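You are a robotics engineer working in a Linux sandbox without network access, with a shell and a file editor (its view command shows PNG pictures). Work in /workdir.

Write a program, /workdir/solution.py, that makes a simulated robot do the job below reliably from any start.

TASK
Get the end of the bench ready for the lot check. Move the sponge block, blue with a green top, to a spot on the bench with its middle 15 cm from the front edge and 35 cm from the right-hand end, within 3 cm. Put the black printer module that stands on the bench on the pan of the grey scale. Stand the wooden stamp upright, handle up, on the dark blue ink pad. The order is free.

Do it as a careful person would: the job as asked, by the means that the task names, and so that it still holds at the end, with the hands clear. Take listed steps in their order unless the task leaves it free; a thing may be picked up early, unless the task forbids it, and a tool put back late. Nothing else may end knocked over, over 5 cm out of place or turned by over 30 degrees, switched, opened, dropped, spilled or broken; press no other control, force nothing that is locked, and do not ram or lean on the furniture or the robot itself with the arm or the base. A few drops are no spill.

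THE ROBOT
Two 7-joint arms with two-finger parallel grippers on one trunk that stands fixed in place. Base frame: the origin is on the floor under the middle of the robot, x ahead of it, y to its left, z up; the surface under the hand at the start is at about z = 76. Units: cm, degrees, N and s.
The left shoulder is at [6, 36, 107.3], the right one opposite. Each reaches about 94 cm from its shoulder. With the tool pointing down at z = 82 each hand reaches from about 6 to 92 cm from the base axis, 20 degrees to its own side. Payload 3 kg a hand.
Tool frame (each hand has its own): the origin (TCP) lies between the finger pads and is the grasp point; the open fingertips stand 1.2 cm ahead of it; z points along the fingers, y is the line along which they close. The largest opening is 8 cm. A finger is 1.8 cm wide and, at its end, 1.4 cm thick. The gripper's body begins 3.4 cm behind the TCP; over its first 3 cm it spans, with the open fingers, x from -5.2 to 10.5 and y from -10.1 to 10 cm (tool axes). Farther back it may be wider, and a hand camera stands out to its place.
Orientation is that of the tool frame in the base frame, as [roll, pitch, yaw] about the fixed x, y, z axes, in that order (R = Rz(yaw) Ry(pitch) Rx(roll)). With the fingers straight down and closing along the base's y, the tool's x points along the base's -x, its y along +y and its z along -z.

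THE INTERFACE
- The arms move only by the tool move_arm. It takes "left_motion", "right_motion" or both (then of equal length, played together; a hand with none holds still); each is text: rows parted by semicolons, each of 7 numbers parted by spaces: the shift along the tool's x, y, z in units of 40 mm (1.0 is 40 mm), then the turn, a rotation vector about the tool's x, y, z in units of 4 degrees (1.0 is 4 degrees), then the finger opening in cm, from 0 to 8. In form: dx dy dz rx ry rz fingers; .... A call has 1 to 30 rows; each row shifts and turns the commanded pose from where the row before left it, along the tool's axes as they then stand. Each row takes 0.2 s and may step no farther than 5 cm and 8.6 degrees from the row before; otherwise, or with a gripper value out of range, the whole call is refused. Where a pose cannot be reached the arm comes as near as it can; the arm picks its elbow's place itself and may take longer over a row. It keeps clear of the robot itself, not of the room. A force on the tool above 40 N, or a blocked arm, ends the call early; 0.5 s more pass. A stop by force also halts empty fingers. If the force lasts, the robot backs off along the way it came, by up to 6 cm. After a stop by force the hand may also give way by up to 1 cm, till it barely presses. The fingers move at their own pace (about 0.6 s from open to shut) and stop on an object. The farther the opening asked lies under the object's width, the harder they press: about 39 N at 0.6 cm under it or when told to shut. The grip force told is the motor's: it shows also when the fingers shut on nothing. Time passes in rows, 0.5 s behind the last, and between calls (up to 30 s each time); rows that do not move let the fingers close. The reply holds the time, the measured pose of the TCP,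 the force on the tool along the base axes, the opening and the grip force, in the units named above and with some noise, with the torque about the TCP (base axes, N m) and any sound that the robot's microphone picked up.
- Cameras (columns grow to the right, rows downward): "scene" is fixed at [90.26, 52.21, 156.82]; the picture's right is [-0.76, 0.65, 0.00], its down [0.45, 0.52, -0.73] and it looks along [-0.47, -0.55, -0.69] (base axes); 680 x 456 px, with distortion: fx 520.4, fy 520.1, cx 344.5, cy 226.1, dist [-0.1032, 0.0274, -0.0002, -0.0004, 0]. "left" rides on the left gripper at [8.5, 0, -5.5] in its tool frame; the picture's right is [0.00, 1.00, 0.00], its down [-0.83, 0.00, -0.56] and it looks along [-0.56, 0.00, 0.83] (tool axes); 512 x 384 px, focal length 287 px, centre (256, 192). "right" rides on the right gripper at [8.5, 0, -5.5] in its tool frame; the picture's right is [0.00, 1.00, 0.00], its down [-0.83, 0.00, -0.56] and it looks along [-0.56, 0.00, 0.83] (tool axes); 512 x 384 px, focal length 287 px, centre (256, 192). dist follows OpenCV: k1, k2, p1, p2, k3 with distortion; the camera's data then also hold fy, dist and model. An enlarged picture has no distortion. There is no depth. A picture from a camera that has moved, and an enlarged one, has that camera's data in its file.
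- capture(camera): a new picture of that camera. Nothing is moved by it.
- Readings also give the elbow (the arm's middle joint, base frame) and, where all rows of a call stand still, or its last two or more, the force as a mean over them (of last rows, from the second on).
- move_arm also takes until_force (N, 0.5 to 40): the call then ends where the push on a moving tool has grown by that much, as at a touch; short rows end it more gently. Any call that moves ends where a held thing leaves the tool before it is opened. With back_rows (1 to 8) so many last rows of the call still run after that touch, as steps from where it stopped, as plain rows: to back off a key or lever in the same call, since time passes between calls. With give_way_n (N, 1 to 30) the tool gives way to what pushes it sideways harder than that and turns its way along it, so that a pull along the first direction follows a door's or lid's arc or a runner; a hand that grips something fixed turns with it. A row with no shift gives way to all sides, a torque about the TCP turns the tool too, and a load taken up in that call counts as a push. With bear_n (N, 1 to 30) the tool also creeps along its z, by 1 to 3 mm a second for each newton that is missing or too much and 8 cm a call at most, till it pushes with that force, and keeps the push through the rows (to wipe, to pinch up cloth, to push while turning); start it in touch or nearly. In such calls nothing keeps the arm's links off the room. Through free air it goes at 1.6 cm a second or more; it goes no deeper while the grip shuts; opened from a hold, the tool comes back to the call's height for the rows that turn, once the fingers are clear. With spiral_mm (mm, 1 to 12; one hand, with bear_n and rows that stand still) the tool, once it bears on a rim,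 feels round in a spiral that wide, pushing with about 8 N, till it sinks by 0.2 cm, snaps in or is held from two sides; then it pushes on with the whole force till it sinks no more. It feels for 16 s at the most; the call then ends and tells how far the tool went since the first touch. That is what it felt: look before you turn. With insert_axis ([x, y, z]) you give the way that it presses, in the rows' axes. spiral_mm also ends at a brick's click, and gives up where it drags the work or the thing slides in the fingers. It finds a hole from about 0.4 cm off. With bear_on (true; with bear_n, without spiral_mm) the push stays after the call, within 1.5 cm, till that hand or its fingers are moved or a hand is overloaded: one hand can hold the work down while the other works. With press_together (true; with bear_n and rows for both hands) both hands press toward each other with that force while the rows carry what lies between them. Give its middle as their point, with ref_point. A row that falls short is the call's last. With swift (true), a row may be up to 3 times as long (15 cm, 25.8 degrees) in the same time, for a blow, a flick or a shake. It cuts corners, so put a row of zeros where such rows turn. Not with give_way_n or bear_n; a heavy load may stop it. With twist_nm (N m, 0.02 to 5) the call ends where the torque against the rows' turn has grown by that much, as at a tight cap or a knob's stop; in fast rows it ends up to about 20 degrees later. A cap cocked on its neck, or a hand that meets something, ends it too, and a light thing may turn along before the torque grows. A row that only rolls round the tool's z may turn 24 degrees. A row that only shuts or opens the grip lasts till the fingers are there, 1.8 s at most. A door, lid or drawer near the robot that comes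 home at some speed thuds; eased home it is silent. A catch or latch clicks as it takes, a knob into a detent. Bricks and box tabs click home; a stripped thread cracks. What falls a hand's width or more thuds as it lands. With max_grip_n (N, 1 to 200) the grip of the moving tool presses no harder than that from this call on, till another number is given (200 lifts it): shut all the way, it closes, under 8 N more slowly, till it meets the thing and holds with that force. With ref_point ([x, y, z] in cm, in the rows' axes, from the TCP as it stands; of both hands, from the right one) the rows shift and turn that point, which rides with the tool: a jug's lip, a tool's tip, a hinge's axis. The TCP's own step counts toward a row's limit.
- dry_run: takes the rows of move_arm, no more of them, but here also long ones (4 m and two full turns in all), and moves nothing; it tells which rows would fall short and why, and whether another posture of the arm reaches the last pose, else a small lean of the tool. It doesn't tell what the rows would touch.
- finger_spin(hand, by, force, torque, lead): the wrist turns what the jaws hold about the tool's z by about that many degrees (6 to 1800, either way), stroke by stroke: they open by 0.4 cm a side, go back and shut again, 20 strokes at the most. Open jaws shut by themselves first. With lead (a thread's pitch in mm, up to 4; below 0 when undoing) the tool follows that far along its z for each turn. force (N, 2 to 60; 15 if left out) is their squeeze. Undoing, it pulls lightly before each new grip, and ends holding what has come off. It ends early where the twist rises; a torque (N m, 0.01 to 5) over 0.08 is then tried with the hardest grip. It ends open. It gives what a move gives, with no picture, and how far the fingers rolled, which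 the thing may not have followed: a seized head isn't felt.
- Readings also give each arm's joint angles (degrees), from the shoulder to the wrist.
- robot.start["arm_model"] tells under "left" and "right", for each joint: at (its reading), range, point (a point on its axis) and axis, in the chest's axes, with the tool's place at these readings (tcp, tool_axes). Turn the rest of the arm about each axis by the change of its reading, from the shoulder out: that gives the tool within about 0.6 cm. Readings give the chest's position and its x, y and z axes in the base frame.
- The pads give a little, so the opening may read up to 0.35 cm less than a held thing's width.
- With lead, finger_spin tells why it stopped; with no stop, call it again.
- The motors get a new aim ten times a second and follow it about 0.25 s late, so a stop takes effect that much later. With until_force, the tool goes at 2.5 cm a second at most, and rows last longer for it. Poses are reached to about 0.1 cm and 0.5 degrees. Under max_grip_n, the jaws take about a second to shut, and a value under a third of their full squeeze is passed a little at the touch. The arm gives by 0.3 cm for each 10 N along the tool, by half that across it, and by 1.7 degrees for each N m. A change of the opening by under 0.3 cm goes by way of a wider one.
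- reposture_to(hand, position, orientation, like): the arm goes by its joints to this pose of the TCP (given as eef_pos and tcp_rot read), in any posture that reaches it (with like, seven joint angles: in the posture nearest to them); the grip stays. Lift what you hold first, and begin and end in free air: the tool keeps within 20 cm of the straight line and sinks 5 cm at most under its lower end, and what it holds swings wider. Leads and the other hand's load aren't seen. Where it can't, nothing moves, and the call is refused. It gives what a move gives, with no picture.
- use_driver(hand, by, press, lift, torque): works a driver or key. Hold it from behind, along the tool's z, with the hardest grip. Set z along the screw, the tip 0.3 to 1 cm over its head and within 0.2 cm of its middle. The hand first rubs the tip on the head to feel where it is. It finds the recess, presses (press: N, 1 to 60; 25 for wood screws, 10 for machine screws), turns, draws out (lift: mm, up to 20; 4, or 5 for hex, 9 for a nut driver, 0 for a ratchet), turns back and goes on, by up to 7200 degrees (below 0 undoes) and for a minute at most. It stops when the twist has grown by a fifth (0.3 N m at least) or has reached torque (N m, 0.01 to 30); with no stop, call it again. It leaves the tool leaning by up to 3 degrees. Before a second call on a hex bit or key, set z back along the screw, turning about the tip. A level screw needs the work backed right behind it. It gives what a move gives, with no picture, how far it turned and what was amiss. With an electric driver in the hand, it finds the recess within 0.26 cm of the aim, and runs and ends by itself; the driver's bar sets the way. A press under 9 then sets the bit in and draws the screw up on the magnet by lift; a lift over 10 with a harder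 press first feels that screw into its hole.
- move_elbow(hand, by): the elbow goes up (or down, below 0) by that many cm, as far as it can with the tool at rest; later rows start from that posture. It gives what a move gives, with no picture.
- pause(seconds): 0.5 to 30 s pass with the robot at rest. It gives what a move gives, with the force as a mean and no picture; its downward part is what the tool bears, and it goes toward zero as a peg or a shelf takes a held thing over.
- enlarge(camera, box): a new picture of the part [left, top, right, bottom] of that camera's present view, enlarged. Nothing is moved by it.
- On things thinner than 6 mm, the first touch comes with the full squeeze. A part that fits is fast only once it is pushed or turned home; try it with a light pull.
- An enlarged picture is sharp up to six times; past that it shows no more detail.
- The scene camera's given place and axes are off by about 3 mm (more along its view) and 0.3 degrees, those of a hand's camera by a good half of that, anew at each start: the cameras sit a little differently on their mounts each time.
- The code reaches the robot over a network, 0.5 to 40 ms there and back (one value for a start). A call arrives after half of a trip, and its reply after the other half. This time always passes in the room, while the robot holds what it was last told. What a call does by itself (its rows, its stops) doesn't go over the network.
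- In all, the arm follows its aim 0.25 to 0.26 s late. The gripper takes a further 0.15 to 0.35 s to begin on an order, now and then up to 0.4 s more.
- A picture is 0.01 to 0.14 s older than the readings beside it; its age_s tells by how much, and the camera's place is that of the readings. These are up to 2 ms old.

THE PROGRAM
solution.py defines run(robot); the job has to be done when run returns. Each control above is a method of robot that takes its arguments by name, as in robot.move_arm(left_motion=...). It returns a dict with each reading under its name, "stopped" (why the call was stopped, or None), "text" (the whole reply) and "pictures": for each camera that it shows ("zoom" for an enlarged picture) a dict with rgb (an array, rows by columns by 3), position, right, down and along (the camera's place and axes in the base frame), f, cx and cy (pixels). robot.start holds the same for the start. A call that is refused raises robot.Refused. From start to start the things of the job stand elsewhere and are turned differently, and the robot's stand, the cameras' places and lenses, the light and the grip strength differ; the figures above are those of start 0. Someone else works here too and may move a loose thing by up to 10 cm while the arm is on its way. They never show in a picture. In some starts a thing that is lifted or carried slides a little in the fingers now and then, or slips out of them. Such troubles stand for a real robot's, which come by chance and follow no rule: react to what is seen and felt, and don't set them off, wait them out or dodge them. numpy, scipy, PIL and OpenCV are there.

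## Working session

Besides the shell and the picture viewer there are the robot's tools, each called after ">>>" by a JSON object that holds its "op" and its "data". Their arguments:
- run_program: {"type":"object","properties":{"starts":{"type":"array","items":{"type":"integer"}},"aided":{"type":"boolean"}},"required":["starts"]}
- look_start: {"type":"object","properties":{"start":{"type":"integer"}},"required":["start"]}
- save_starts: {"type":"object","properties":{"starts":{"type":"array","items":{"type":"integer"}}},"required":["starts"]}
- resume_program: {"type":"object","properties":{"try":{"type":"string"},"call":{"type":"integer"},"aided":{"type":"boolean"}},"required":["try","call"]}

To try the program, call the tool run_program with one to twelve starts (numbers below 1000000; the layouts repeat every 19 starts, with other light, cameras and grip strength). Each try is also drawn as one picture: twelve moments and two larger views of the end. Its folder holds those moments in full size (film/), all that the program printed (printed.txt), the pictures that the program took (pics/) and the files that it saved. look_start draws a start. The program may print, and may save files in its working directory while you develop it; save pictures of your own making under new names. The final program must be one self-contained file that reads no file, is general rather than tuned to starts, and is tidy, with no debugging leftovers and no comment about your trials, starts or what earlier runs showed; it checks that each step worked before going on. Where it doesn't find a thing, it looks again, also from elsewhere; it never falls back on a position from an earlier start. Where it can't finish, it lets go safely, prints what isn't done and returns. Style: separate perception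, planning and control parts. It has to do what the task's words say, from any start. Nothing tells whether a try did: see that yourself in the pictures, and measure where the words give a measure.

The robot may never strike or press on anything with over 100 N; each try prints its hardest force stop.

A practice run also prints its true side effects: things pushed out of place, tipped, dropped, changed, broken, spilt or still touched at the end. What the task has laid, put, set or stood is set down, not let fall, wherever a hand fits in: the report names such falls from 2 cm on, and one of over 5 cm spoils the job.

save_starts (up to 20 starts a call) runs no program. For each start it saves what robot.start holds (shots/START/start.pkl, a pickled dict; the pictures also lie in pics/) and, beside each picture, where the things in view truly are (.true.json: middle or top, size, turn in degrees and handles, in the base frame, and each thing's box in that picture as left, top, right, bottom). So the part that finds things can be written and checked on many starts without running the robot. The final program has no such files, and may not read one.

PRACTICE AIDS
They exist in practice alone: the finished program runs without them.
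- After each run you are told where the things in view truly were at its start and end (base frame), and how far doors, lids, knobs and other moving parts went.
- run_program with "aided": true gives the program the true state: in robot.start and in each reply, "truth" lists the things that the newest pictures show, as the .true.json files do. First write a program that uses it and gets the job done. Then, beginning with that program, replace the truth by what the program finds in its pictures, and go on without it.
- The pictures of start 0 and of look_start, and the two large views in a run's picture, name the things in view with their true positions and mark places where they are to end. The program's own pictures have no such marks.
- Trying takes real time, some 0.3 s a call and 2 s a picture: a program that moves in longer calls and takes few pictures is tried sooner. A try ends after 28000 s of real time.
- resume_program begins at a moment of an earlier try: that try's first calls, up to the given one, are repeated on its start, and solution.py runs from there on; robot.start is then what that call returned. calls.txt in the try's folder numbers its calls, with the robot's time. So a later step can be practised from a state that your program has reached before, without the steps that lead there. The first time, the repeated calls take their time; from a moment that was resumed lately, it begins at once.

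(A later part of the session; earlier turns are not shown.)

```bash
cd /workdir; cat src/1_*.py src/2_*.py
```

```text
# ======================================================================================
# Shapes. A thing's origin is the middle of its foot, x along its long side, z up.
# ======================================================================================

@dataclass(frozen=True)
class Block:
    """A box with rounded edges."""
    low: tuple
    high: tuple
    radius: float = 0.0

    def depth(self, points):
        """Signed distance of points, given in the block's frame."""
        low, high = np.array(self.low), np.array(self.high)
        out = np.abs(points - (low + high) / 2) - (high - low) / 2 + self.radius
        return np.linalg.norm(np.maximum(out, 0), axis=-1) + np.minimum(out.max(axis=-1), 0) - self.radius


def slab(length, width, bottom, top, radius=0.0):
    return Block((-length / 2, -width / 2, bottom), (length / 2, width / 2, top), radius)


SOLIDS = {
    "sponge": [slab(9.0, 6.0, 0, 3.2)],
    "module": [slab(7.1, 6.0, 0, 3.2)],
    "stamp": [slab(6.2, 3.2, 0, 2.0), slab(3.1, 3.1, 2.0, 7.8, 1.5)],
    "pad": [slab(10.0, 7.0, 0, 1.2)],
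    "scale": [slab(22.0, 17.0, 0, 1.8)],
    "brush": [slab(10.5, 2.1, 0, 2.1)],
    "bin": [slab(17.0, 12.5, 0, 5.5)],
    "bottle": [slab(10.5, 5.8, -3.0, 12.5, 2.4), slab(8.0, 5.0, 8.5, 15.5, 2.2), slab(4.4, 4.0, 10.0, 24.0, 1.8),
               Block((-5.9, -1.5, 19.6), (4.1, 1.5, 27.1), 0.5)],
}
KNOB_HEIGHT = 6.1
KNOB_WIDTH = 3.1
PAN_CENTRE = (1.8, 0.0, 1.8)  # x points away from the display
PAD_CENTRE = (0.0, 0.0, 1.2)

# Parts of the bench itself, measured from its front right corner.
POST = Block((66.5, 18.5, 0), (71.5, 23.5, 120))
SHELF = Block((78, 15, 45), (125, 300, 57))
CONTROL_BOX = Block((48, 94, 0), (64, 125, 10))


def size_of(name):
    return np.ptp(outline(name), axis=0)


def outline(name):
    return np.vstack([box_edges(block.low, block.high) for block in SOLIDS[name]])


def middle_of(name, pose):
    return point_of(pose, (0, 0, size_of(name)[2] / 2))


def moved(name, old, new):
    return np.linalg.norm(middle_of(name, new) - middle_of(name, old))


def solid_around(name, pose, margin):
    """The corners of a box round a thing."""
    points = outline(name)
    return transform(pose, box_corners(points.min(axis=0) - margin, points.max(axis=0) + margin))


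def gripper_blocks(opening):
    """The gripper in its tool frame: finger pads, finger stems, body, casing, camera."""
    blocks = []
    for side in (-1, 1):
        for half, reach, back, front in ((0.9, 1.4, -1.0, 1.2), (1.05, 2.5, -3.4, -2.2)):
            inner, outer = sorted((side * opening / 2, side * (opening / 2 + reach)))
            blocks.append(Block((-half, inner, back), (half, outer, front)))
    return blocks + [Block((-2.7, -10.1, -14.0), (2.7, 10.1, -3.4)), Block((-5.2, -1.7, -8.6), (-2.7, 1.7, -4.6)),
                     Block((7.6, -1.4, -8.4), (11.0, 1.4, -5.0))]


@dataclass
class Scene:
    """What is known of the bench: its front right corner and the poses of the things on it."""
    corner: np.ndarray = None
    things: dict = field(default_factory=dict)
    floor: float = BENCH_Z

    def without(self, *names):
        return Scene(self.corner, {name: pose for name, pose in self.things.items() if name not in names})

    def around(self, name, pose):
        """The scene for close work on a thing in some pose: what it rests on there is the floor."""
        spot = middle_of(name, pose)
        return Scene(self.corner, self.without(name, self.support_under(spot)).things, self.ground(spot))

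    def obstacles(self):
        found = [(pose, block) for name, pose in self.things.items() for block in SOLIDS[name]]
        if self.corner is not None:
            found += [(self.corner, block) for block in (POST, SHELF, CONTROL_BOX)]
        return found

    def room_at(self, spots):
        """How far spots on the bench are from its edges and from the things on it."""
        to_edges = transform(np.linalg.inv(self.corner), spots)[:, :2].min(axis=1)
        to_things = [block.depth((spots - pose[:3, 3]) @ pose[:3, :3]) for pose, block in self.obstacles()]
        return np.min([to_edges, *to_things], axis=0)

    def support_under(self, spot):
        """The scale or the pad, if one of them lies under a spot."""
        for name in ("scale", "pad"):
            if name in self.things:
                pose = self.things[name]
                if (np.abs((spot[:2] - pose[:2, 3]) @ pose[:2, :2]) < SOLIDS[name][0].high[:2]).all():
                    return name
        return None

    def ground(self, spot):
        name = self.support_under(spot)
        return BENCH_Z + (SOLIDS[name][0].high[2] if name else 0.0)

    def goal(self, name):
        """Where the middle of a thing's foot has to end, with the turn of what it rests on."""
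        if name == "sponge":
            return self.corner @ shift(*SPONGE_SPOT)
        if name == "module":
            return self.things["scale"] @ shift(*PAN_CENTRE)
        return self.things["pad"] @ shift(*PAD_CENTRE)


# ======================================================================================
# Perception. Each thing's known shape is fitted to the pixels of its colours in all views.
# ======================================================================================

# A pixel's shade is log(red / green), log(blue / green) and log(green / the bench's green),
# with the camera's colour cast taken out. A colour is a range of each of the three.
BENCH_SHADE = (-0.82, 0.13)
SHADE_BLUR = (0.06, 0.04, 0.12)
COLOURS = {
    "teal": ((-1.3, -0.3), (0.0, 0.22), (-9, 9)),
    "green": ((-0.75, -0.15), (-0.6, -0.11), (-1.6, 0.4)),
    "bright green": ((-1.6, -0.15), (-0.9, -0.03), (-0.5, 9)),
    "pale green": ((-0.25, -0.04), (-0.15, -0.01), (0.0, 9)),
    "blue": ((-0.75, -0.1), (0.24, 0.7), (-2.0, 0.3)),
    "violet": ((-0.36, 0.2), (0.23, 0.7), (-1.6, 0.4)),
    "wood": ((0.04, 0.6), (-0.8, -0.12), (-1.8, 0.7)),
    "maroon": ((0.15, 0.8), (-0.25, 0.15), (-2.0, -0.2)),
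    "red": ((0.35, 9), (-0.25, 0.3), (-9, 9)),
    "yellow": ((-0.2, 0.4), (-9, -0.4), (-9, 9)),
    "grey": ((-0.21, 0.14), (-0.14, 0.16), (-0.45, 9)),
    "charcoal": ((-0.48, 0.25), (-0.1, 0.22), (-9, -0.12)),
    "black": ((-0.38, 0.25), (-0.1, 0.3), (-9, -0.45)),
    "deep shade": ((-0.6, 0.25), (-0.1, 0.3), (-9, -1.1)),
}
EDGE_SLOPE = 0.06  # change of log brightness per pixel that counts as an edge
EDGE_WEIGHT = 2.0
FIT_MOVES = np.array([(1, 0, 0), (0, 1, 0), (0.7, 0.7, 0), (0.7, -0.7, 0), (0, 0, 14)])  # x, y, turn
EXPECTED_BONUS = 1.08  # a thing is taken to rest as expected unless another attitude scores this much better
WORK_AREA = (2, 2), (74, 110)  # from the bench's front right corner


def box(length, width, bottom, top, x=0.0, y=0.0):
    return box_corners((x - length / 2, y - width / 2, bottom), (x + length / 2, y + width / 2, top))


def turned(*rings):
    """Points on a round or oval body, from its rings: (height, radius) or (height, two radii)."""
    angles = np.linspace(0, 2 * np.pi, 12, endpoint=False)
    return np.array([(ring[1] * np.cos(a), ring[-1] * np.sin(a), ring[0]) for ring in rings for a in angles])


@dataclass(eq=False)
class Part:
    """Convex pieces of a thing that show certain colours."""
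    colours: tuple
    pieces: list
    weight: float = 1.0
    foreign: float = 0.35  # how much a colour counts against it that is neither its own nor the bench's


@dataclass
class Look:
    """How a thing appears."""
    body: Part
    quality: float                   # of a good fit
    marks: tuple = ()                # small parts that tell its front from its back
    edges: tuple = ()                # pairs of points on the sharp edges of its top
    attitudes: tuple = (np.eye(4),)  # the ways it can rest
    lookalikes: tuple = ()           # things that could be taken for it


BENCH = Part(("teal",), [])
MODULE_PROFILE = ((-1.5, 0), (0.85, 0), (2.6, 1.05), (2.6, 2.7), (2.3, 3.15), (-2.45, 3.15), (-2.95, 2.65),
                  (-2.95, 1.55), (-2.4, 0.5))
LOOKS = {
    "bin": Look(Part(("red",), [box(17, 12.5, 0, 5.5)]), 0.8),
    "scale": Look(Part(("grey",), [np.vstack([box(22, 14, 0.5, 1.8), box(19, 17, 0.5, 1.8)])]), 0.75,
                  marks=(Part(("pale green",), [box(2.6, 6.0, 1.8, 1.8, x=-8.6)]),)),
    "pad": Look(Part(("violet",), [box(9.8, 6.8, 0, 1.1)], foreign=0.0), 0.45),
    "sponge": Look(Part(("green", "blue"), [box(9, 6, 0, 3.2)]), 0.8, attitudes=(np.eye(4), turn("x", 90))),
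    "stamp": Look(Part(("wood", "maroon"),
                       [box(6.0, 3.0, 0.2, 1.9), turned((2.0, 0.85), (4.2, 0.7)),
                        turned((4.0, 0.7), (5.4, 1.4), (6.1, 1.52), (6.9, 1.35), (7.4, 0.9), (7.75, 0.3))]), 0.4,
                  attitudes=(np.eye(4), turn("x", 90), turn("y", 108)), lookalikes=("bin",)),
    "module": Look(Part(("black", "deep shade", "yellow"),
                        [np.array([(x, y, z) for x in (-3.35, 3.35) for y, z in MODULE_PROFILE])]), 0.25,
                   marks=(Part(("bright green",), [box(4.0, 0.5, 3.15, 3.15, y=2.3)], weight=3.0),),
                   edges=(*(((x, -2.4, 3.15), (x, 2.3, 3.15)) for x in (-3.25, 3.25)),
                          *(((x, 1.1, 3.15), (x, 2.4, 3.15)) for x in (-2.9, 2.9)),
                          ((-3.0, -2.75, 2.7), (3.0, -2.75, 2.7)), ((-2.8, 2.0, 3.15), (2.8, 2.0, 3.15))),
                   attitudes=(*(turn("x", roll) for roll in (0, -25, 27, 90, -90)), turn("y", 90), turn("y", -90)),
                   lookalikes=("bin", "stamp")),
    "brush": Look(Part(("charcoal",), [box(10.3, 0.7, 0, 0.9, y=-0.55), box(3.8, 1.1, 0.2, 0.7, x=3.0, y=0.4)]), 0.8,
                  lookalikes=("bin", "module")),
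    "bottle": Look(Part(("grey",), [turned((10, 5.2, 2.9), (12, 4.5, 2.6), (14, 3.3, 2.3), (16, 2.2, 1.9)),
                                    turned((16, 2.2, 1.9), (18, 1.4), (20, 1.4)), box(8.8, 2.8, 22.5, 26.5, x=-0.4)]),
                   0.65, lookalikes=("scale",)),
}


def shades_of(rgb):
    red, green, blue = np.moveaxis(np.log(np.asarray(rgb, np.float32) + 8), -1, 0)
    shades = np.stack([red - green, blue - green, green])
    bench = shades[:, (shades[0] < -0.45) & (np.abs(shades[1] - BENCH_SHADE[1]) < 0.14) & (green > 4)]
    if bench.shape[1] < 2000:
        return shades - np.float32((0, 0, np.median(green)))[:, None, None]
    cast = np.clip(np.percentile(bench[0], 25) - BENCH_SHADE[0], -0.08, 0.1), np.median(bench[1]) - BENCH_SHADE[1]
    return shades - np.float32((*cast, np.median(bench[2])))[:, None, None]


def grain_of(brightness):
    """For each pixel, the course of the edges near it, as the cosine and sine of twice their angle."""
    smooth = cv2.GaussianBlur(brightness, (0, 0), 0.8)
    slope = cv2.Sobel(smooth, -1, 1, 0, scale=1 / 8) + 1j * cv2.Sobel(smooth, -1, 0, 1, scale=1 / 8)
    grain = -slope ** 2 / (np.abs(slope) ** 2 + EDGE_SLOPE ** 2)
    return cv2.GaussianBlur(np.float32(np.dstack([grain.real, grain.imag])), (0, 0), 1.5)


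class View:
    """A hand camera's picture, less what the fingers cover."""

    def __init__(self, picture, tool, opening):
        self.origin = np.array(picture["position"], float)
        self.axes = np.array([picture["right"], picture["down"], picture["along"]], float)
        self.focal, self.centre = picture["f"], np.array([picture["cx"], picture["cy"]])
        self.shades = shades_of(picture["rgb"])
        self.grain = grain_of(self.shades[2])
        self.cache = {}
        fingers = [np.vstack([box(2.0, 1.6, -0.6, 1.25, y=side * (opening / 2 + 0.75)),
                              box(2.6, 3.2, -3.4, -3.4, y=side * (opening / 2 + 1.7))]) for side in (-1, 1)]
        self.clear = np.ones(self.shades.shape[1:], np.float32)
        self.clear = self.without([transform(tool, finger) for finger in fingers]).clear

    def project(self, points):
        """Pixels of points; those behind the camera land far outside the picture."""
        seen = (points - self.origin) @ self.axes.T
        return self.centre + self.focal * seen[..., :2] / np.maximum(seen[..., 2:], 0.5)

    def silhouette(self, pieces, margin=0):
        """The window of the picture that convex pieces cover, and their mask in it."""
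        outlines = [self.project(piece) for piece in pieces]
        every, limit = np.concatenate(outlines), self.clear.shape[::-1]
        low = np.clip(every.min(axis=0) - margin, 0, limit).astype(int)
        high = np.clip(every.max(axis=0) + margin + 2, 0, limit).astype(int)
        mask = np.zeros((high - low)[::-1], np.uint8)
        for pixels in outlines if mask.size else ():
            cv2.fillConvexPoly(mask, cv2.convexHull(((pixels - low) * 16).astype(np.int32)), 1, shift=4)
        return (slice(low[1], high[1]), slice(low[0], high[0])), mask

    def without(self, pieces):
        """The same view with some convex pieces blanked out."""
        view = copy(self)
        view.clear, view.cache = self.clear.copy(), {}
        for piece in pieces:
            window, mask = self.silhouette([piece])
            view.clear[window] *= 1 - mask
        return view

    def on_bench(self, corner):
        """The same view with the floor, the robot and the bench's control box blanked out."""
        rows, columns = np.indices(self.clear.shape)
        rays = np.dstack([columns - self.centre[0], rows - self.centre[1], np.full(rows.shape, self.focal)]) @ self.axes
        ground = self.origin + rays * (BENCH_Z - self.origin[2]) / np.minimum(rays[..., 2:], -1.0)
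        view = self.without([transform(corner, box_corners(CONTROL_BOX.low, CONTROL_BOX.high))])
        view.clear *= (transform(np.linalg.inv(corner), ground)[..., :2] > 0).all(axis=-1)
        return view

    def likeness(self, colour):
        """0 to 1 for each pixel."""
        inside = [np.minimum(shade - low, high - shade) / blur
                  for shade, (low, high), blur in zip(self.shades, COLOURS[colour], SHADE_BLUR)]
        return np.clip(0.5 + np.minimum.reduce(inside) / 2, 0, 1)

    def evidence(self, part):
        """For each pixel: 1 in a part's colours, -1 on the bare bench, 0 where blanked out."""
        if part not in self.cache:
            own = np.maximum.reduce([self.likeness(colour) for colour in part.colours])
            against = part.foreign + (1 - part.foreign) * self.likeness("teal")
            self.cache[part] = (own - (1 - own) * against) * self.clear
        return self.cache[part]

    def sample(self, image, points):
        pixels = self.project(points).astype(np.float32)
        return cv2.remap(image, pixels[..., 0], pixels[..., 1], cv2.INTER_LINEAR)

    def edge_match(self, edges):
        """How well the picture's edges run along some lines, counted as strips of pixels 1 cm wide."""
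        points = np.linspace(edges[:, 0], edges[:, 1], 12, axis=1)
        grain = (self.sample(self.grain, points) * self.sample(self.clear, points)[..., None]).mean(axis=1) @ (1, 1j)
        course = (self.project(edges[:, 1]) - self.project(edges[:, 0])) @ (1, 1j)
        width = self.focal / np.linalg.norm(edges[0, 0] - self.origin)
        return width * (grain * np.abs(course) * np.exp(-2j * np.angle(course))).real.sum()


def grid_of(low, high, spacing):
    x, y = np.meshgrid(*(np.arange(a, b, spacing) for a, b in zip(low, high)), indexing="ij")
    return np.dstack([x, y, np.zeros_like(x)])


def overhead(views, part, points):
    """The evidence for a part at a grid of points, as a mean over the views that show them."""
    total = sum(view.sample(view.evidence(part), points) for view in views)
    return total / np.maximum(sum(view.sample(view.clear, points) for view in views), 1)


def climb(score, place, moves, step, last):
    """Raise a score by the given moves, in ever smaller steps; returns the score and the place."""
    best = score(place)
    while step >= last:
        before = best
        for move in (*moves, *-moves):
            value = score(place + step * move)
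            if value > best:
                best, place = value, place + step * move
        step *= 1.0 if best > before else 0.5
    return best, place


def find_corner(views):
    """The bench's front right corner, or None. It is first taken as the tip of the quarter plane
    that holds the most bench, then fitted to the two edges."""
    grid = grid_of((4, -70), (62, 12), 0.5)
    held = overhead(views, BENCH, grid + (0, 0, BENCH_Z))[::-1, ::-1].cumsum(axis=0).cumsum(axis=1)[::-1, ::-1]
    tip = grid[np.unravel_index(held.argmax(), held.shape)]
    bands = (grid_of((0.1, 2), (2.5, 70), 0.2), (-1, 1, 1)), (grid_of((2, 0.1), (35, 2.5), 0.2), (1, -1, 1))

    def frame(place):
        return shift(*place[:2], BENCH_Z) @ turn("z", place[2])

    def contrasts(place):
        return [overhead(views, BENCH, transform(frame(place), band)).mean()
                - overhead(views, BENCH, transform(frame(place), band * mirror)).mean() for band, mirror in bands]

    _, place = climb(lambda place: sum(contrasts(place)), tip, np.eye(3), 1.0, 0.03)
    return frame(place) if min(contrasts(place)) > 0.6 else None


class Finder:
    """Fits one thing to some views. A place is (x, y) of the thing's middle and its turn."""

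    def __init__(self, views, scene, name, expected=np.eye(4)):
        self.scene, self.name, self.look = scene, name, LOOKS[name]
        self.attitudes = sorted(self.look.attitudes, key=lambda attitude: -attitude[2, :3] @ expected[2, :3])
        blanks = [solid_around(other, scene.things[other], 1.5) for other in self.look.lookalikes
                  if other in scene.things]
        self.views = [view.without(blanks) for view in views]
        self.middle = middle_of(name, np.eye(4))
        self.points = np.vstack([*self.look.body.pieces, (0, 0, 0)])

    def pose_at(self, place, attitude):
        """The pose of the thing, resting on what lies under a place."""
        cos, sin = np.cos(np.radians(place[2])), np.sin(np.radians(place[2]))
        pose = np.array([(cos, -sin, 0, 0), (sin, cos, 0, 0), (0, 0, 1, 0), (0, 0, 0, 1)]) @ attitude
        pose[:2, 3] = place[:2] - pose[:2, :3] @ self.middle
        ground = self.scene.ground(place[:2]) if self.name in SUPPORT else BENCH_Z
        pose[2, 3] = ground - (self.points @ pose[2, :3]).min()
        return pose

    def score(self, pose, with_edges=False):
        total = 0.0
        for part in (self.look.body, *self.look.marks):
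            pieces = [transform(pose, piece) for piece in part.pieces]
            for view in self.views:
                window, mask = view.silhouette(pieces)
                total += part.weight * (view.evidence(part)[window] * mask).sum()
        if with_edges and self.look.edges:
            total += EDGE_WEIGHT * sum(view.edge_match(transform(pose, self.look.edges)) for view in self.views)
        return total

    def quality(self, pose):
        """About 1 if the thing's colours fill its outline and end there; 0 if it is hardly in view."""
        pieces = [transform(pose, piece) for piece in self.look.body.pieces]
        total = area = shown = 0.0
        for view in self.views:
            whole = cv2.contourArea(cv2.convexHull(view.project(np.vstack(pieces)).astype(np.float32)))
            rim = int(np.clip(np.sqrt(whole) / 8, 2, 20))
            window, mask = view.silhouette(pieces, margin=rim)
            if mask.any():
                around = cv2.dilate(mask, np.ones((2 * rim + 1, 2 * rim + 1), np.uint8)) - mask
                evidence, visible = view.evidence(self.look.body)[window], (view.clear[window] * mask).sum()
                total += (evidence * mask).sum() - (np.maximum(evidence, 0) * around).sum()
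                area += visible
                shown += visible / max(whole, 1.0)
        return total / max(area, 1.0) / self.look.quality * min(shown / 0.4, 1.0)

    def refine(self, place, attitude, fine=False):
        return climb(lambda place: self.score(self.pose_at(place, attitude), fine), place, FIT_MOVES,
                     *((0.4, 0.04) if fine else (1.0, 0.2)))

    def fit_as(self, spot, attitude):
        """The best score and place near a spot, over all turns."""
        places = [np.array((*spot, yaw)) for yaw in range(0, 360, 30)]
        _, place = self.refine(max(places, key=lambda place: self.score(self.pose_at(place, attitude))), attitude)
        rough = sorted((self.refine(place + (0, 0, yaw), attitude) for yaw in range(0, 360, 90)), key=first_item)
        return max((self.refine(place, attitude, fine=True) for _, place in rough[-2:]), key=first_item)

    def fit_at(self, spot):
        """The best pose near a spot, over all ways to rest."""
        fits = [(*self.fit_as(spot, attitude), attitude) for attitude in self.attitudes]
        best, place, attitude = max(fits, key=first_item)
        score, as_expected = max(fits[0][:2], self.refine(place, self.attitudes[0], fine=True), key=first_item)
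        if score * EXPECTED_BONUS > best:
            place, attitude = as_expected, self.attitudes[0]
        return self.pose_at(place, attitude)

    def spots(self):
        """The spots on the bench where the thing's colours are thickest, the best first."""
        grid = transform(self.scene.corner, grid_of(*WORK_AREA, 1.0))
        heights = [piece[:, 2].mean() for piece in self.look.body.pieces]
        colour = sum(overhead(self.views, self.look.body, grid + (0, 0, height)) for height in heights) / len(heights)
        colour = cv2.GaussianBlur(np.maximum(colour, 0), (0, 0), size_of(self.name)[1] / 3)
        peaks = (colour == cv2.dilate(colour, np.ones((9, 9), np.uint8))) & (colour > 0.05)
        return grid[peaks][np.argsort(-colour[peaks])[:8], :2]

    def search(self):
        """The thing's pose, wherever it is on the bench, or None."""
        best, least = None, 0.6
        for spot in self.spots():
            pose = self.fit_at(spot)
            quality = self.quality(pose)
            if quality > least:
                best, least = pose, quality
            if least > 0.85:
                break
        return best


def read_scene(views, before):
    """The scene that the views show, and the names of the things that they do not show.
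    A thing of the job that has stayed as it was keeps its known pose, which may have been
    measured from nearer. A thing that does not show stays where it was last seen."""
    scene = Scene(find_corner(views) if before.corner is None else before.corner)
    if scene.corner is None:
        return scene, set(LOOKS)
    views, unseen = [view.on_bench(scene.corner) for view in views], set()
    for name in LOOKS:
        new, old = Finder(views, scene, name).search(), before.things.get(name)
        if new is None:
            unseen.add(name)
            pose = old
        elif name in SUPPORT and old is not None and moved(name, old, new) < 1.2 and abs(lean(old) - lean(new)) < 40:
            pose = old
        else:
            pose = new
        if pose is not None:
            scene.things[name] = pose
    return scene, unseen


def locate(view, scene, name, expected):
    """A thing's pose from one near view, or None."""
    return Finder([view.on_bench(scene.corner)], scene, name, expected).search()


def relocate_support(view, scene, name):
    """The new pose of the scale or the pad, if a view of part of it clearly shows that it has moved."""
    finder, old = Finder([view.on_bench(scene.corner)], scene, name), scene.things[name]
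    new = max((finder.fit_at(spot) for spot in (old[:2, 3], *finder.spots()[:2])), key=finder.score)
    if finder.score(new) < max(1500, finder.score(old) / 0.85) or distance(old, new) < 1.0:
        return None
    return new if new[:3, 0] @ old[:3, 0] > 0 else new @ turn("z", 180)
```

```bash
cd /workdir; cat src/3_*.py
```

```text
# ======================================================================================
# Planning
# ======================================================================================

OPENING = {"sponge": 8.0, "module": 8.0, "stamp": 6.0}
HOVER = 10.0         # how far behind the grasp the hand stops to look
CARRY_HEIGHT = 4.0   # of a carried thing's foot over the bench, where the way is free
MIN_GAP = 0.7        # least distance of the arm from anything
GOOD_GAP = 2.5


class Arm:
    """Kinematics of one arm, for many postures at once. It follows a path as the robot does,
    by the least change of its joints."""
    TURN_WEIGHT = 30.0

    def __init__(self, start, hand):
        model = start["arm_model"][hand]
        chest = shift(*start["chest position"])
        chest[:3, :3] = np.array(start["chest axes"]).T
        self.hand = hand
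        self.side = 1.0 if hand == "left" else -1.0
        self.zero = np.radians(model["at"])
        self.low, self.high = np.radians(model["range"]).T
        self.points = transform(chest, model["point"])
        self.axes = np.array(model["axis"]) @ chest[:3, :3].T
        self.axes /= np.linalg.norm(self.axes, axis=1, keepdims=True)
        self.cross = np.array([np.cross(np.eye(3), axis) for axis in self.axes])
        tool = shift(*model["tcp"])
        tool[:3, :3] = np.array(model["tool_axes"]).T
        self.tool = chest @ tool
        self.roll_sign = -np.sign(self.axes[6] @ self.tool[:3, 2])

    def forward(self, joints):
        """Tool poses, and a point on each joint's axis with its direction."""
        change = joints - self.zero
        sin, cos = np.sin(change)[..., None, None], np.cos(change)[..., None, None]
        turns = np.eye(3) + sin * self.cross + (1 - cos) * (self.cross @ self.cross)
        rot, offset = np.eye(3)[None], np.zeros((len(joints), 3))
        points, axes = np.empty((2, len(joints), 7, 3))
        for i in range(7):
            points[:, i], axes[:, i] = rot @ self.points[i] + offset, rot @ self.axes[i]
            rot = rot @ turns[:, i]
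            offset = points[:, i] - rot @ self.points[i]
        moved = np.tile(np.eye(4), (len(joints), 1, 1))
        moved[:, :3, :3], moved[:, :3, 3] = rot, offset
        return moved @ self.tool, points, axes

    def solve(self, joints, target, rounds):
        """Move the joints towards the target poses; also tell how far they stay short."""
        for step in range(rounds + 1):
            pose, points, axes = self.forward(joints)
            error = np.hstack([target[:, :3, 3] - pose[:, :3, 3],
                               self.TURN_WEIGHT * rotation_between(pose, target).as_rotvec()])
            miss = np.linalg.norm(error, axis=1)
            if step == rounds or miss.max() < 0.02:
                return joints, miss
            rates = np.concatenate([np.cross(axes, pose[:, None, :3, 3] - points), self.TURN_WEIGHT * axes], axis=2)
            change = (rates @ np.linalg.solve(np.swapaxes(rates, 1, 2) @ rates + np.eye(6), error[..., None]))[..., 0]
            change *= 0.25 / np.maximum(np.abs(change).max(axis=1, keepdims=True), 0.25)
            joints = np.clip(joints + change, self.low + 0.05, self.high - 0.05)

    def line(self, joints, start, end, fractions):
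        """Poses along straight lines. The tool turns about the vertical whichever way round
        suits the last joint, so a carried thing stays upright."""
        whole = rotation_between(start, end)
        quat = whole.as_quat()
        twist = 2 * np.arctan2(quat[:, 2], quat[:, 3])
        swing = (Rotation.from_rotvec(np.outer(-twist, (0, 0, 1))) * whole).as_rotvec()
        sweep = np.radians(bearing(end[:, :3, 3] - self.points[0]) - bearing(start[:, :3, 3] - self.points[0]))
        ideal = sweep + self.roll_sign * ((self.low[6] + self.high[6]) / 2 - joints[:, 6])
        twist = ideal + wrap(twist - ideal, 2 * np.pi)
        for part in fractions:
            pose = start + part * (end - start)
            spin = Rotation.from_rotvec(np.outer(part * twist, (0, 0, 1))) * Rotation.from_rotvec(part * swing)
            pose[:, :3, :3] = spin.as_matrix() @ start[:, :3, :3]
            yield pose

    def reach(self, joints, targets):
        """The postures that straight moves to the targets end in, and which of them get there."""
        joints = np.broadcast_to(joints, (len(targets), 7))
        for pose in self.line(joints, self.forward(joints)[0], targets, np.linspace(0.1, 1, 10)):
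            joints, _ = self.solve(joints, pose, 3)
        joints, miss = self.solve(joints, targets, 12)
        return joints, miss < 0.1

    def links(self, joints):
        """Tool poses, and balls (centres, radii) that cover the wrist, forearm and elbow."""
        pose, points, axes = self.forward(joints)
        elbow, wrist, inward = points[:, 3], points[:, 4], -self.side * axes[:, 5]
        back = (elbow - wrist) / np.linalg.norm(elbow - wrist, axis=1, keepdims=True)
        balls = [(pose[:, :3, 3] - behind * pose[:, :3, 2], 4.7) for behind in (13, 17, 21, 25)]
        balls += [(wrist + along * back + across * inward, radius) for along, across, radius in
                  ((0, 0, 6.0), (0, 7, 6.0), (11, 8, 5.0), (21, 3, 6.5), (30, 0, 6.5), (39, 0, 8.0))]
        return pose, np.stack([centre for centre, _ in balls], axis=1), np.array([radius for _, radius in balls])

    def strain(self, joints):
        """A cost for postures near a joint's end, with a stretched or low elbow."""
        room = np.degrees(np.minimum(joints - self.low, self.high - joints))
        stretched = np.maximum(45 - np.degrees(joints[:, 3]), 0) / 18
        low_elbow = np.maximum(BENCH_Z + 30 - self.forward(joints)[1][:, 3, 2], 0) / 15
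        return (np.maximum(1 - room / 20, 0) ** 2).sum(axis=1) * 2 + stretched ** 2 + low_elbow


def gap_to(scene, points, radii=0.0):
    """Least distance of each set of balls from the obstacles; far ones count as 2 GOOD_GAP."""
    gap = np.full(len(points), 2 * GOOD_GAP)
    for pose, block in scene.obstacles():
        middle = point_of(pose, np.add(block.low, block.high) / 2)
        span = np.linalg.norm(np.subtract(block.high, block.low)) / 2 + 2 * GOOD_GAP
        near = (((points - middle) ** 2).sum(axis=2) < (span + radii) ** 2).any(axis=1)
        if near.any():
            depth = block.depth((points[near] - pose[:3, 3]) @ pose[:3, :3]) - radii
            gap[near] = np.minimum(gap[near], depth.min(axis=1))
    return gap


def arm_gap(arm, joints, opening, scene):
    """Least distance of the arm from the obstacles and the floor; the fingers may come lower."""
    pose, centres, radii = arm.links(joints)
    edges = np.vstack([box_edges(block.low, block.high) for block in gripper_blocks(opening)])
    points = np.concatenate([transform(pose, edges), centres], axis=1)
    leeway = np.r_[np.where(edges[:, 2] > -1.5, GOOD_GAP - 0.5, 0), -radii]
    over_floor = (points[..., 2] - scene.floor + leeway).min(axis=1)
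    return np.minimum(gap_to(scene, points, np.r_[np.zeros(len(edges)), radii]), over_floor)


def gap_cost(gap):
    return np.where(gap < MIN_GAP, np.inf, 2 * np.maximum(GOOD_GAP - gap, 0) ** 2)


@dataclass
class Load:
    """A thing in the fingers, with its pose in the tool frame."""
    name: str
    pose: np.ndarray


@dataclass
class Path:
    poses: list   # one for each row
    joints: np.ndarray  # the posture at its end


class Router:
    """Finds paths for one arm that are in reach and keep clear of the scene."""

    def __init__(self, arm, scene, opening, load=None):
        self.arm, self.opening, self.load = arm, opening, load
        self.scene = scene.without(load.name) if load else scene

    def gaps(self, joints):
        gap = arm_gap(self.arm, joints, self.opening, self.scene)
        if self.load:
            points = transform(self.arm.forward(joints)[0] @ self.load.pose, outline(self.load.name))
            gap = np.minimum.reduce([gap, gap_to(self.scene, points), points[..., 2].min(axis=1) - BENCH_Z])
        return gap

    def along(self, joints, waypoints, step=3.0, margin=2.0):
        """The path through the waypoints, easing in and out of each, or None if it will not do.
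        It may come as near to things as its ends are."""
        postures, poses = [joints], []
        start = self.arm.forward(joints[None])[0]
        for end in waypoints:
            end, here = end[None], postures[-1][None]
            probe = np.concatenate([start, *self.arm.line(here, start, end, np.linspace(0.125, 1, 8))])
            angle = np.degrees(rotation_between(probe[:-1], probe[1:]).magnitude().sum())
            count = int(max(distance(start, end)[0] / step, angle / min(2.5 * step, 7.0))) + 1
            speeds = np.minimum(np.minimum(np.arange(1, count + 3), np.arange(count + 2, 0, -1)), 3)
            for pose in self.arm.line(here, start, end, np.cumsum(speeds) / speeds.sum()):
                posture, miss = self.arm.solve(postures[-1][None], pose, 12)
                if miss[0] > 0.15:
                    return None
                postures.append(posture[0])
                poses.append(pose[0])
            start = end
        gaps = self.gaps(np.array(postures))
        allowed = np.full(len(gaps), margin)
        for index, pose in ((0, poses[0]), (-1, poses[-1])):
            away = distance(np.array([poses[0], *poses]), pose)
            allowed = np.minimum(allowed, min(gaps[index], margin) - 0.25 + 0.1 * np.maximum(away - 4, 0))
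        return Path(poses, postures[-1]) if (gaps >= allowed).all() and gaps[-1] >= MIN_GAP else None

    def free_move(self, joints, end):
        """A path for the empty hand: straight, over the top, or by way of the open middle."""
        start = self.arm.forward(joints[None])[0][0]
        options = [[]]
        for height in (BENCH_Z + 22, BENCH_Z + 36):
            up, over = (shift(z=max(height - pose[2, 3], 0)) @ pose for pose in (start, end))
            options += [[over], [up], [up, over]]
            for part, x in product((0.5, 1.0, 0.0), (58, 46)):
                hub = next(self.arm.line(joints[None], start[None], end[None], [part]))[0]
                hub[:3, 3] = x, min(start[1, 3], end[1, 3], key=abs), height
                options += [[hub], [up, hub, over]]
        return self.first(joints, options, end)

    def carry(self, joints, end):
        """A path for a held thing: as low as the way allows, and round other things rather than over them."""
        start = self.arm.forward(joints[None])[0][0]
        course = end[:3, 3] - start[:3, 3]
        across = np.cross(course, (0, 0, 1)) / max(np.linalg.norm(course), 1e-6)
        ways = [[]]
        for aside, along, part in product((7, -7, 14, -14, 20, -20), (0.5, 0.25, 0.75), (0.5, 0.0, 1.0)):
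            via = next(self.arm.line(joints[None], start[None], end[None], [part]))[0]
            via[:3, 3] = start[:3, 3] + along * course + aside * across
            ways.append([via])
        ways = sorted(ways, key=lambda way: self.exposure([start, *way, end]))[:19]
        lifted = [[shift(z=rise) @ pose for pose in (start, *way, end)] for rise in (2, 4, 7, 12) for way in ways]
        return self.first(joints, ways + lifted, end, step=2.0)

    def exposure(self, waypoints):
        """The length of a way, with more counted where the load passes other things or the bench's edge."""
        corners = np.array([(*pose[:2, 3], BENCH_Z) for pose in waypoints])
        points = np.linspace(corners[:-1], corners[1:], 20, axis=1).reshape(-1, 3)
        room = np.minimum(self.scene.room_at(points), 7.0).reshape(-1, 20)
        return np.linalg.norm(np.diff(corners, axis=0), axis=1) @ (1 + 0.5 * (7.0 - room).mean(axis=1))

    def retreat(self, joints):
        """A path away from a thing: back along the fingers, or else straight up."""
        start = self.arm.forward(joints[None])[0][0]
        return self.along(joints, [backed_off(start)], 1.5) or self.along(joints, [shift(z=HOVER) @ start], 1.5)

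    def first(self, joints, options, end, step=3.0):
        paths = (self.along(joints, [*option, end], step) for option in options)
        return next((path for path in paths if path), None)


def grasps_for(name, pose):
    """Tool poses that take hold of a thing as it lies, and their costs."""
    if name == "stamp":
        tilts = np.arange(-75, 76, 7.5)
        headings = range(0, 360, 10) if lean(pose) < 30 else bearing(pose[:3, 2]) + np.array((0, 180))
        holds = [(point_of(pose, (0, 0, KNOB_HEIGHT)), heading, 0.0) for heading in headings]
        if abs(pose[2, 0]) > 0.7:  # its block stands on end and can be taken too
            holds += [(point_of(pose, (np.sign(pose[2, 0]) * 1.2, 0, 1.0)), heading, 4.0) for heading in headings]
    else:
        tilts, size = np.arange(-45, 46, 15), size_of(name)
        centre = middle_of(name, pose) + (0, 0, max(size[np.abs(pose[2, :3]).argmax()] / 2 - 2.3, 0.3))
        holds = [(centre, bearing(pose[:3, axis]) + flip, 4.0 * (size[axis] > 6.5)) for axis in range(3)
                 for flip in (-90, 90) if abs(pose[2, axis]) < 0.5 and size[axis] < 7.3]
    tools = [tool_pose((x, y, max(z, BENCH_Z + 1.8)), heading, tilt) for (x, y, z), heading, _ in holds for tilt in tilts]
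    return np.array(tools), np.array([cost + (tilt / 35) ** 2 for *_, cost in holds for tilt in tilts])


def nearest_grasp(name, pose, grasp):
    """Of the grasps for a thing as it lies, the one that differs least from a given one."""
    grasps = grasps_for(name, pose)[0]
    return grasps[(np.degrees(rotation_between(grasp, grasps).magnitude()) + distance(grasp, grasps)).argmin()]


def grip_span(load):
    """How wide a thing is between the pads."""
    return KNOB_WIDTH if load.name == "stamp" else size_of(load.name)[np.abs(load.pose[1, :3]).argmax()]


def raised(tool, load):
    """The tool pose lifted so that what it holds is at carrying height."""
    foot = max(transform(tool @ load.pose, outline(load.name))[:, 2].min(), BENCH_Z)
    return shift(z=max(BENCH_Z + CARRY_HEIGHT - foot, 1.5)) @ tool


def backed_off(tool, by=HOVER):
    return tool @ shift(z=-by)


@dataclass
class Transfer:
    """One hand takes a thing at a tool pose and sets it down at its goal, or else in the pose
    of a stop on the way there."""
    hand: str
    name: str
    grasp: np.ndarray
    stop: np.ndarray = None


def spun(name, pose, degrees):
    """A thing's pose, turned about the vertical through its middle."""
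    middle = middle_of(name, pose)
    return shift(*middle) @ turn("z", degrees) @ shift(*-middle) @ pose


def rests_for(scene, name, stop):
    """The poses in which a thing may be set down, each with a cost; the stamp should lie along its pad."""
    if stop is None:
        yaws = np.arange(0, 360, 15)
        poses = np.array([scene.goal(name) @ turn("z", yaw) for yaw in yaws])
        costs = (name == "stamp") * (wrap(yaws, 180) / 45) ** 2
    else:
        turns = np.array(list(product((0, -20, 20), (0, 180))))
        poses = np.array([spun(name, stop, yaw) @ turn("z", flip) for yaw, flip in turns])
        costs = np.abs(turns[:, 0]) / 10
    return poses, costs + gap_cost(gap_to(scene.around(name, poses[0]), transform(poses, outline(name))))


def rank_set_downs(arm, scene, name, postures, grips, stop):
    """The rests and their costs [grip, rest], for grips given as the thing's pose in the tool frame."""
    rests, rest_costs = rests_for(scene, name, stop)
    tools = (rests[None] @ np.linalg.inv(grips)[:, None]).reshape(-1, 4, 4)
    starts = np.repeat(postures, len(rests), axis=0)
    joints, reached = arm.reach(starts, tools)
    costs = np.full(len(tools), np.inf)
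    if reached.any():
        joints, starts = joints[reached], starts[reached]
        gap = arm_gap(arm, joints, OPENING[name], scene.around(name, rests[0]))
        costs[reached] = gap_cost(gap) + arm.strain(joints) + 0.3 * np.abs(joints - starts)[:, 4:].sum(axis=1)
    return rests, costs.reshape(len(grips), len(rests)) + rest_costs


def set_down_works(arm, scene, joints, load, rest):
    """Can the held thing be carried to its rest, lowered there and left?"""
    tool, opening = rest @ np.linalg.inv(load.pose), OPENING[load.name]
    near = Router(arm, scene.around(load.name, rest), opening)
    path = Router(arm, scene, opening, load).carry(joints, raised(tool, load))
    path = path and near.along(path.joints, [tool])
    return path and near.retreat(path.joints)


def transfer_works(arm, scene, joints, name, grasp, rest):
    """Run the whole transfer through the arm's model."""
    opening, load = OPENING[name], Load(name, np.linalg.inv(grasp) @ scene.things[name])
    near = Router(arm, scene.around(name, scene.things[name]), opening)
    path = Router(arm, scene, opening).free_move(joints, backed_off(grasp))
    path = path and near.along(path.joints, [grasp])
    path = path and near.along(path.joints, [raised(grasp, load)])
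    return path and set_down_works(arm, scene, path.joints, load, rest)


def plan_transfer(arms, postures, scene, name, stop=None):
    """The best way for one hand to bring a thing to its goal or to a stop, or None."""
    pose = scene.things[name]
    grasps, grasp_costs = grasps_for(name, pose)
    options = []
    for hand, arm in arms.items():
        joints, reached = arm.reach(postures[hand], grasps)
        costs = grasp_costs + arm.strain(joints) + 0.1 * np.abs(joints - postures[hand])[:, 4:].sum(axis=1)
        costs += gap_cost(arm_gap(arm, joints, OPENING[name], scene.around(name, pose)))
        best = [i for i in np.argsort(costs) if reached[i] and np.isfinite(costs[i])]
        best = best[:30] + best[30::6]
        if best:
            rests, more = rank_set_downs(arm, scene, name, joints[best], np.linalg.inv(grasps[best]) @ pose, stop)
            options += [(costs[i] + row[j], hand, grasps[i], rests[j]) for i, row in zip(best, more)
                        for j in np.argsort(row)[:2] if np.isfinite(row[j])]
    for _, hand, grasp, rest in sorted(options, key=first_item)[:24]:
        if transfer_works(arms[hand], scene, postures[hand], name, grasp, rest):
            return Transfer(hand, name, grasp, stop)
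    return None


def plan_set_down(arm, joints, scene, load, stop):
    """The tool pose that best sets a held thing down at its goal or at a stop, or None."""
    rests, (costs,) = rank_set_downs(arm, scene, load.name, joints[None], load.pose[None], stop)
    for j in np.argsort(costs)[:6]:
        if np.isfinite(costs[j]) and set_down_works(arm, scene, joints, load, rests[j]):
            return rests[j] @ np.linalg.inv(load.pose)
    return None


def free_spots(scene, near):
    """Free spots on the bench that both hands reach, the roomiest and nearest first."""
    spots = np.array([(x, y, BENCH_Z) for x in range(42, 71, 4) for y in range(-20, 21, 4)], float)
    room = np.minimum(scene.room_at(spots), 14.0)
    chosen = []
    for i in np.argsort(0.1 * np.linalg.norm(spots - near, axis=1) - room):
        if room[i] > 7 and all(np.linalg.norm(spots[i] - spot) > 10 for spot in chosen):
            chosen.append(spots[i])
    return chosen[:3]


def stops_for(scene, name):
    """Poses on free spots in which a thing can wait: upright, or else turned round as it lies."""
    pose = scene.things[name]
    middle = middle_of(name, pose)
    attitudes = [np.eye(4), turn("z", 90)]
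    if lean(pose) > 15:
        as_it_lies = shift(-middle[0], -middle[1], -scene.ground(middle)) @ pose
        attitudes += [turn("z", yaw - bearing(pose[:3, 2])) @ as_it_lies for yaw in (90, 270, 135, 225)]
    return [shift(*spot) @ attitude for spot in free_spots(scene.without(name), middle) for attitude in attitudes]


def plan_next(arms, postures, scene, names):
    """A transfer of the first of some things that can go straight to its goal, or else of one
    that can get there by way of a stop; None if there is neither."""
    for name in names:
        if transfer := plan_transfer(arms, postures, scene, name):
            return transfer
    for name in names:
        for stop in stops_for(scene, name):
            transfer = plan_transfer(arms, postures, scene, name, stop)
            if transfer and plan_transfer(arms, postures, Scene(scene.corner, {**scene.things, name: stop}), name):
                return transfer
    return None
```

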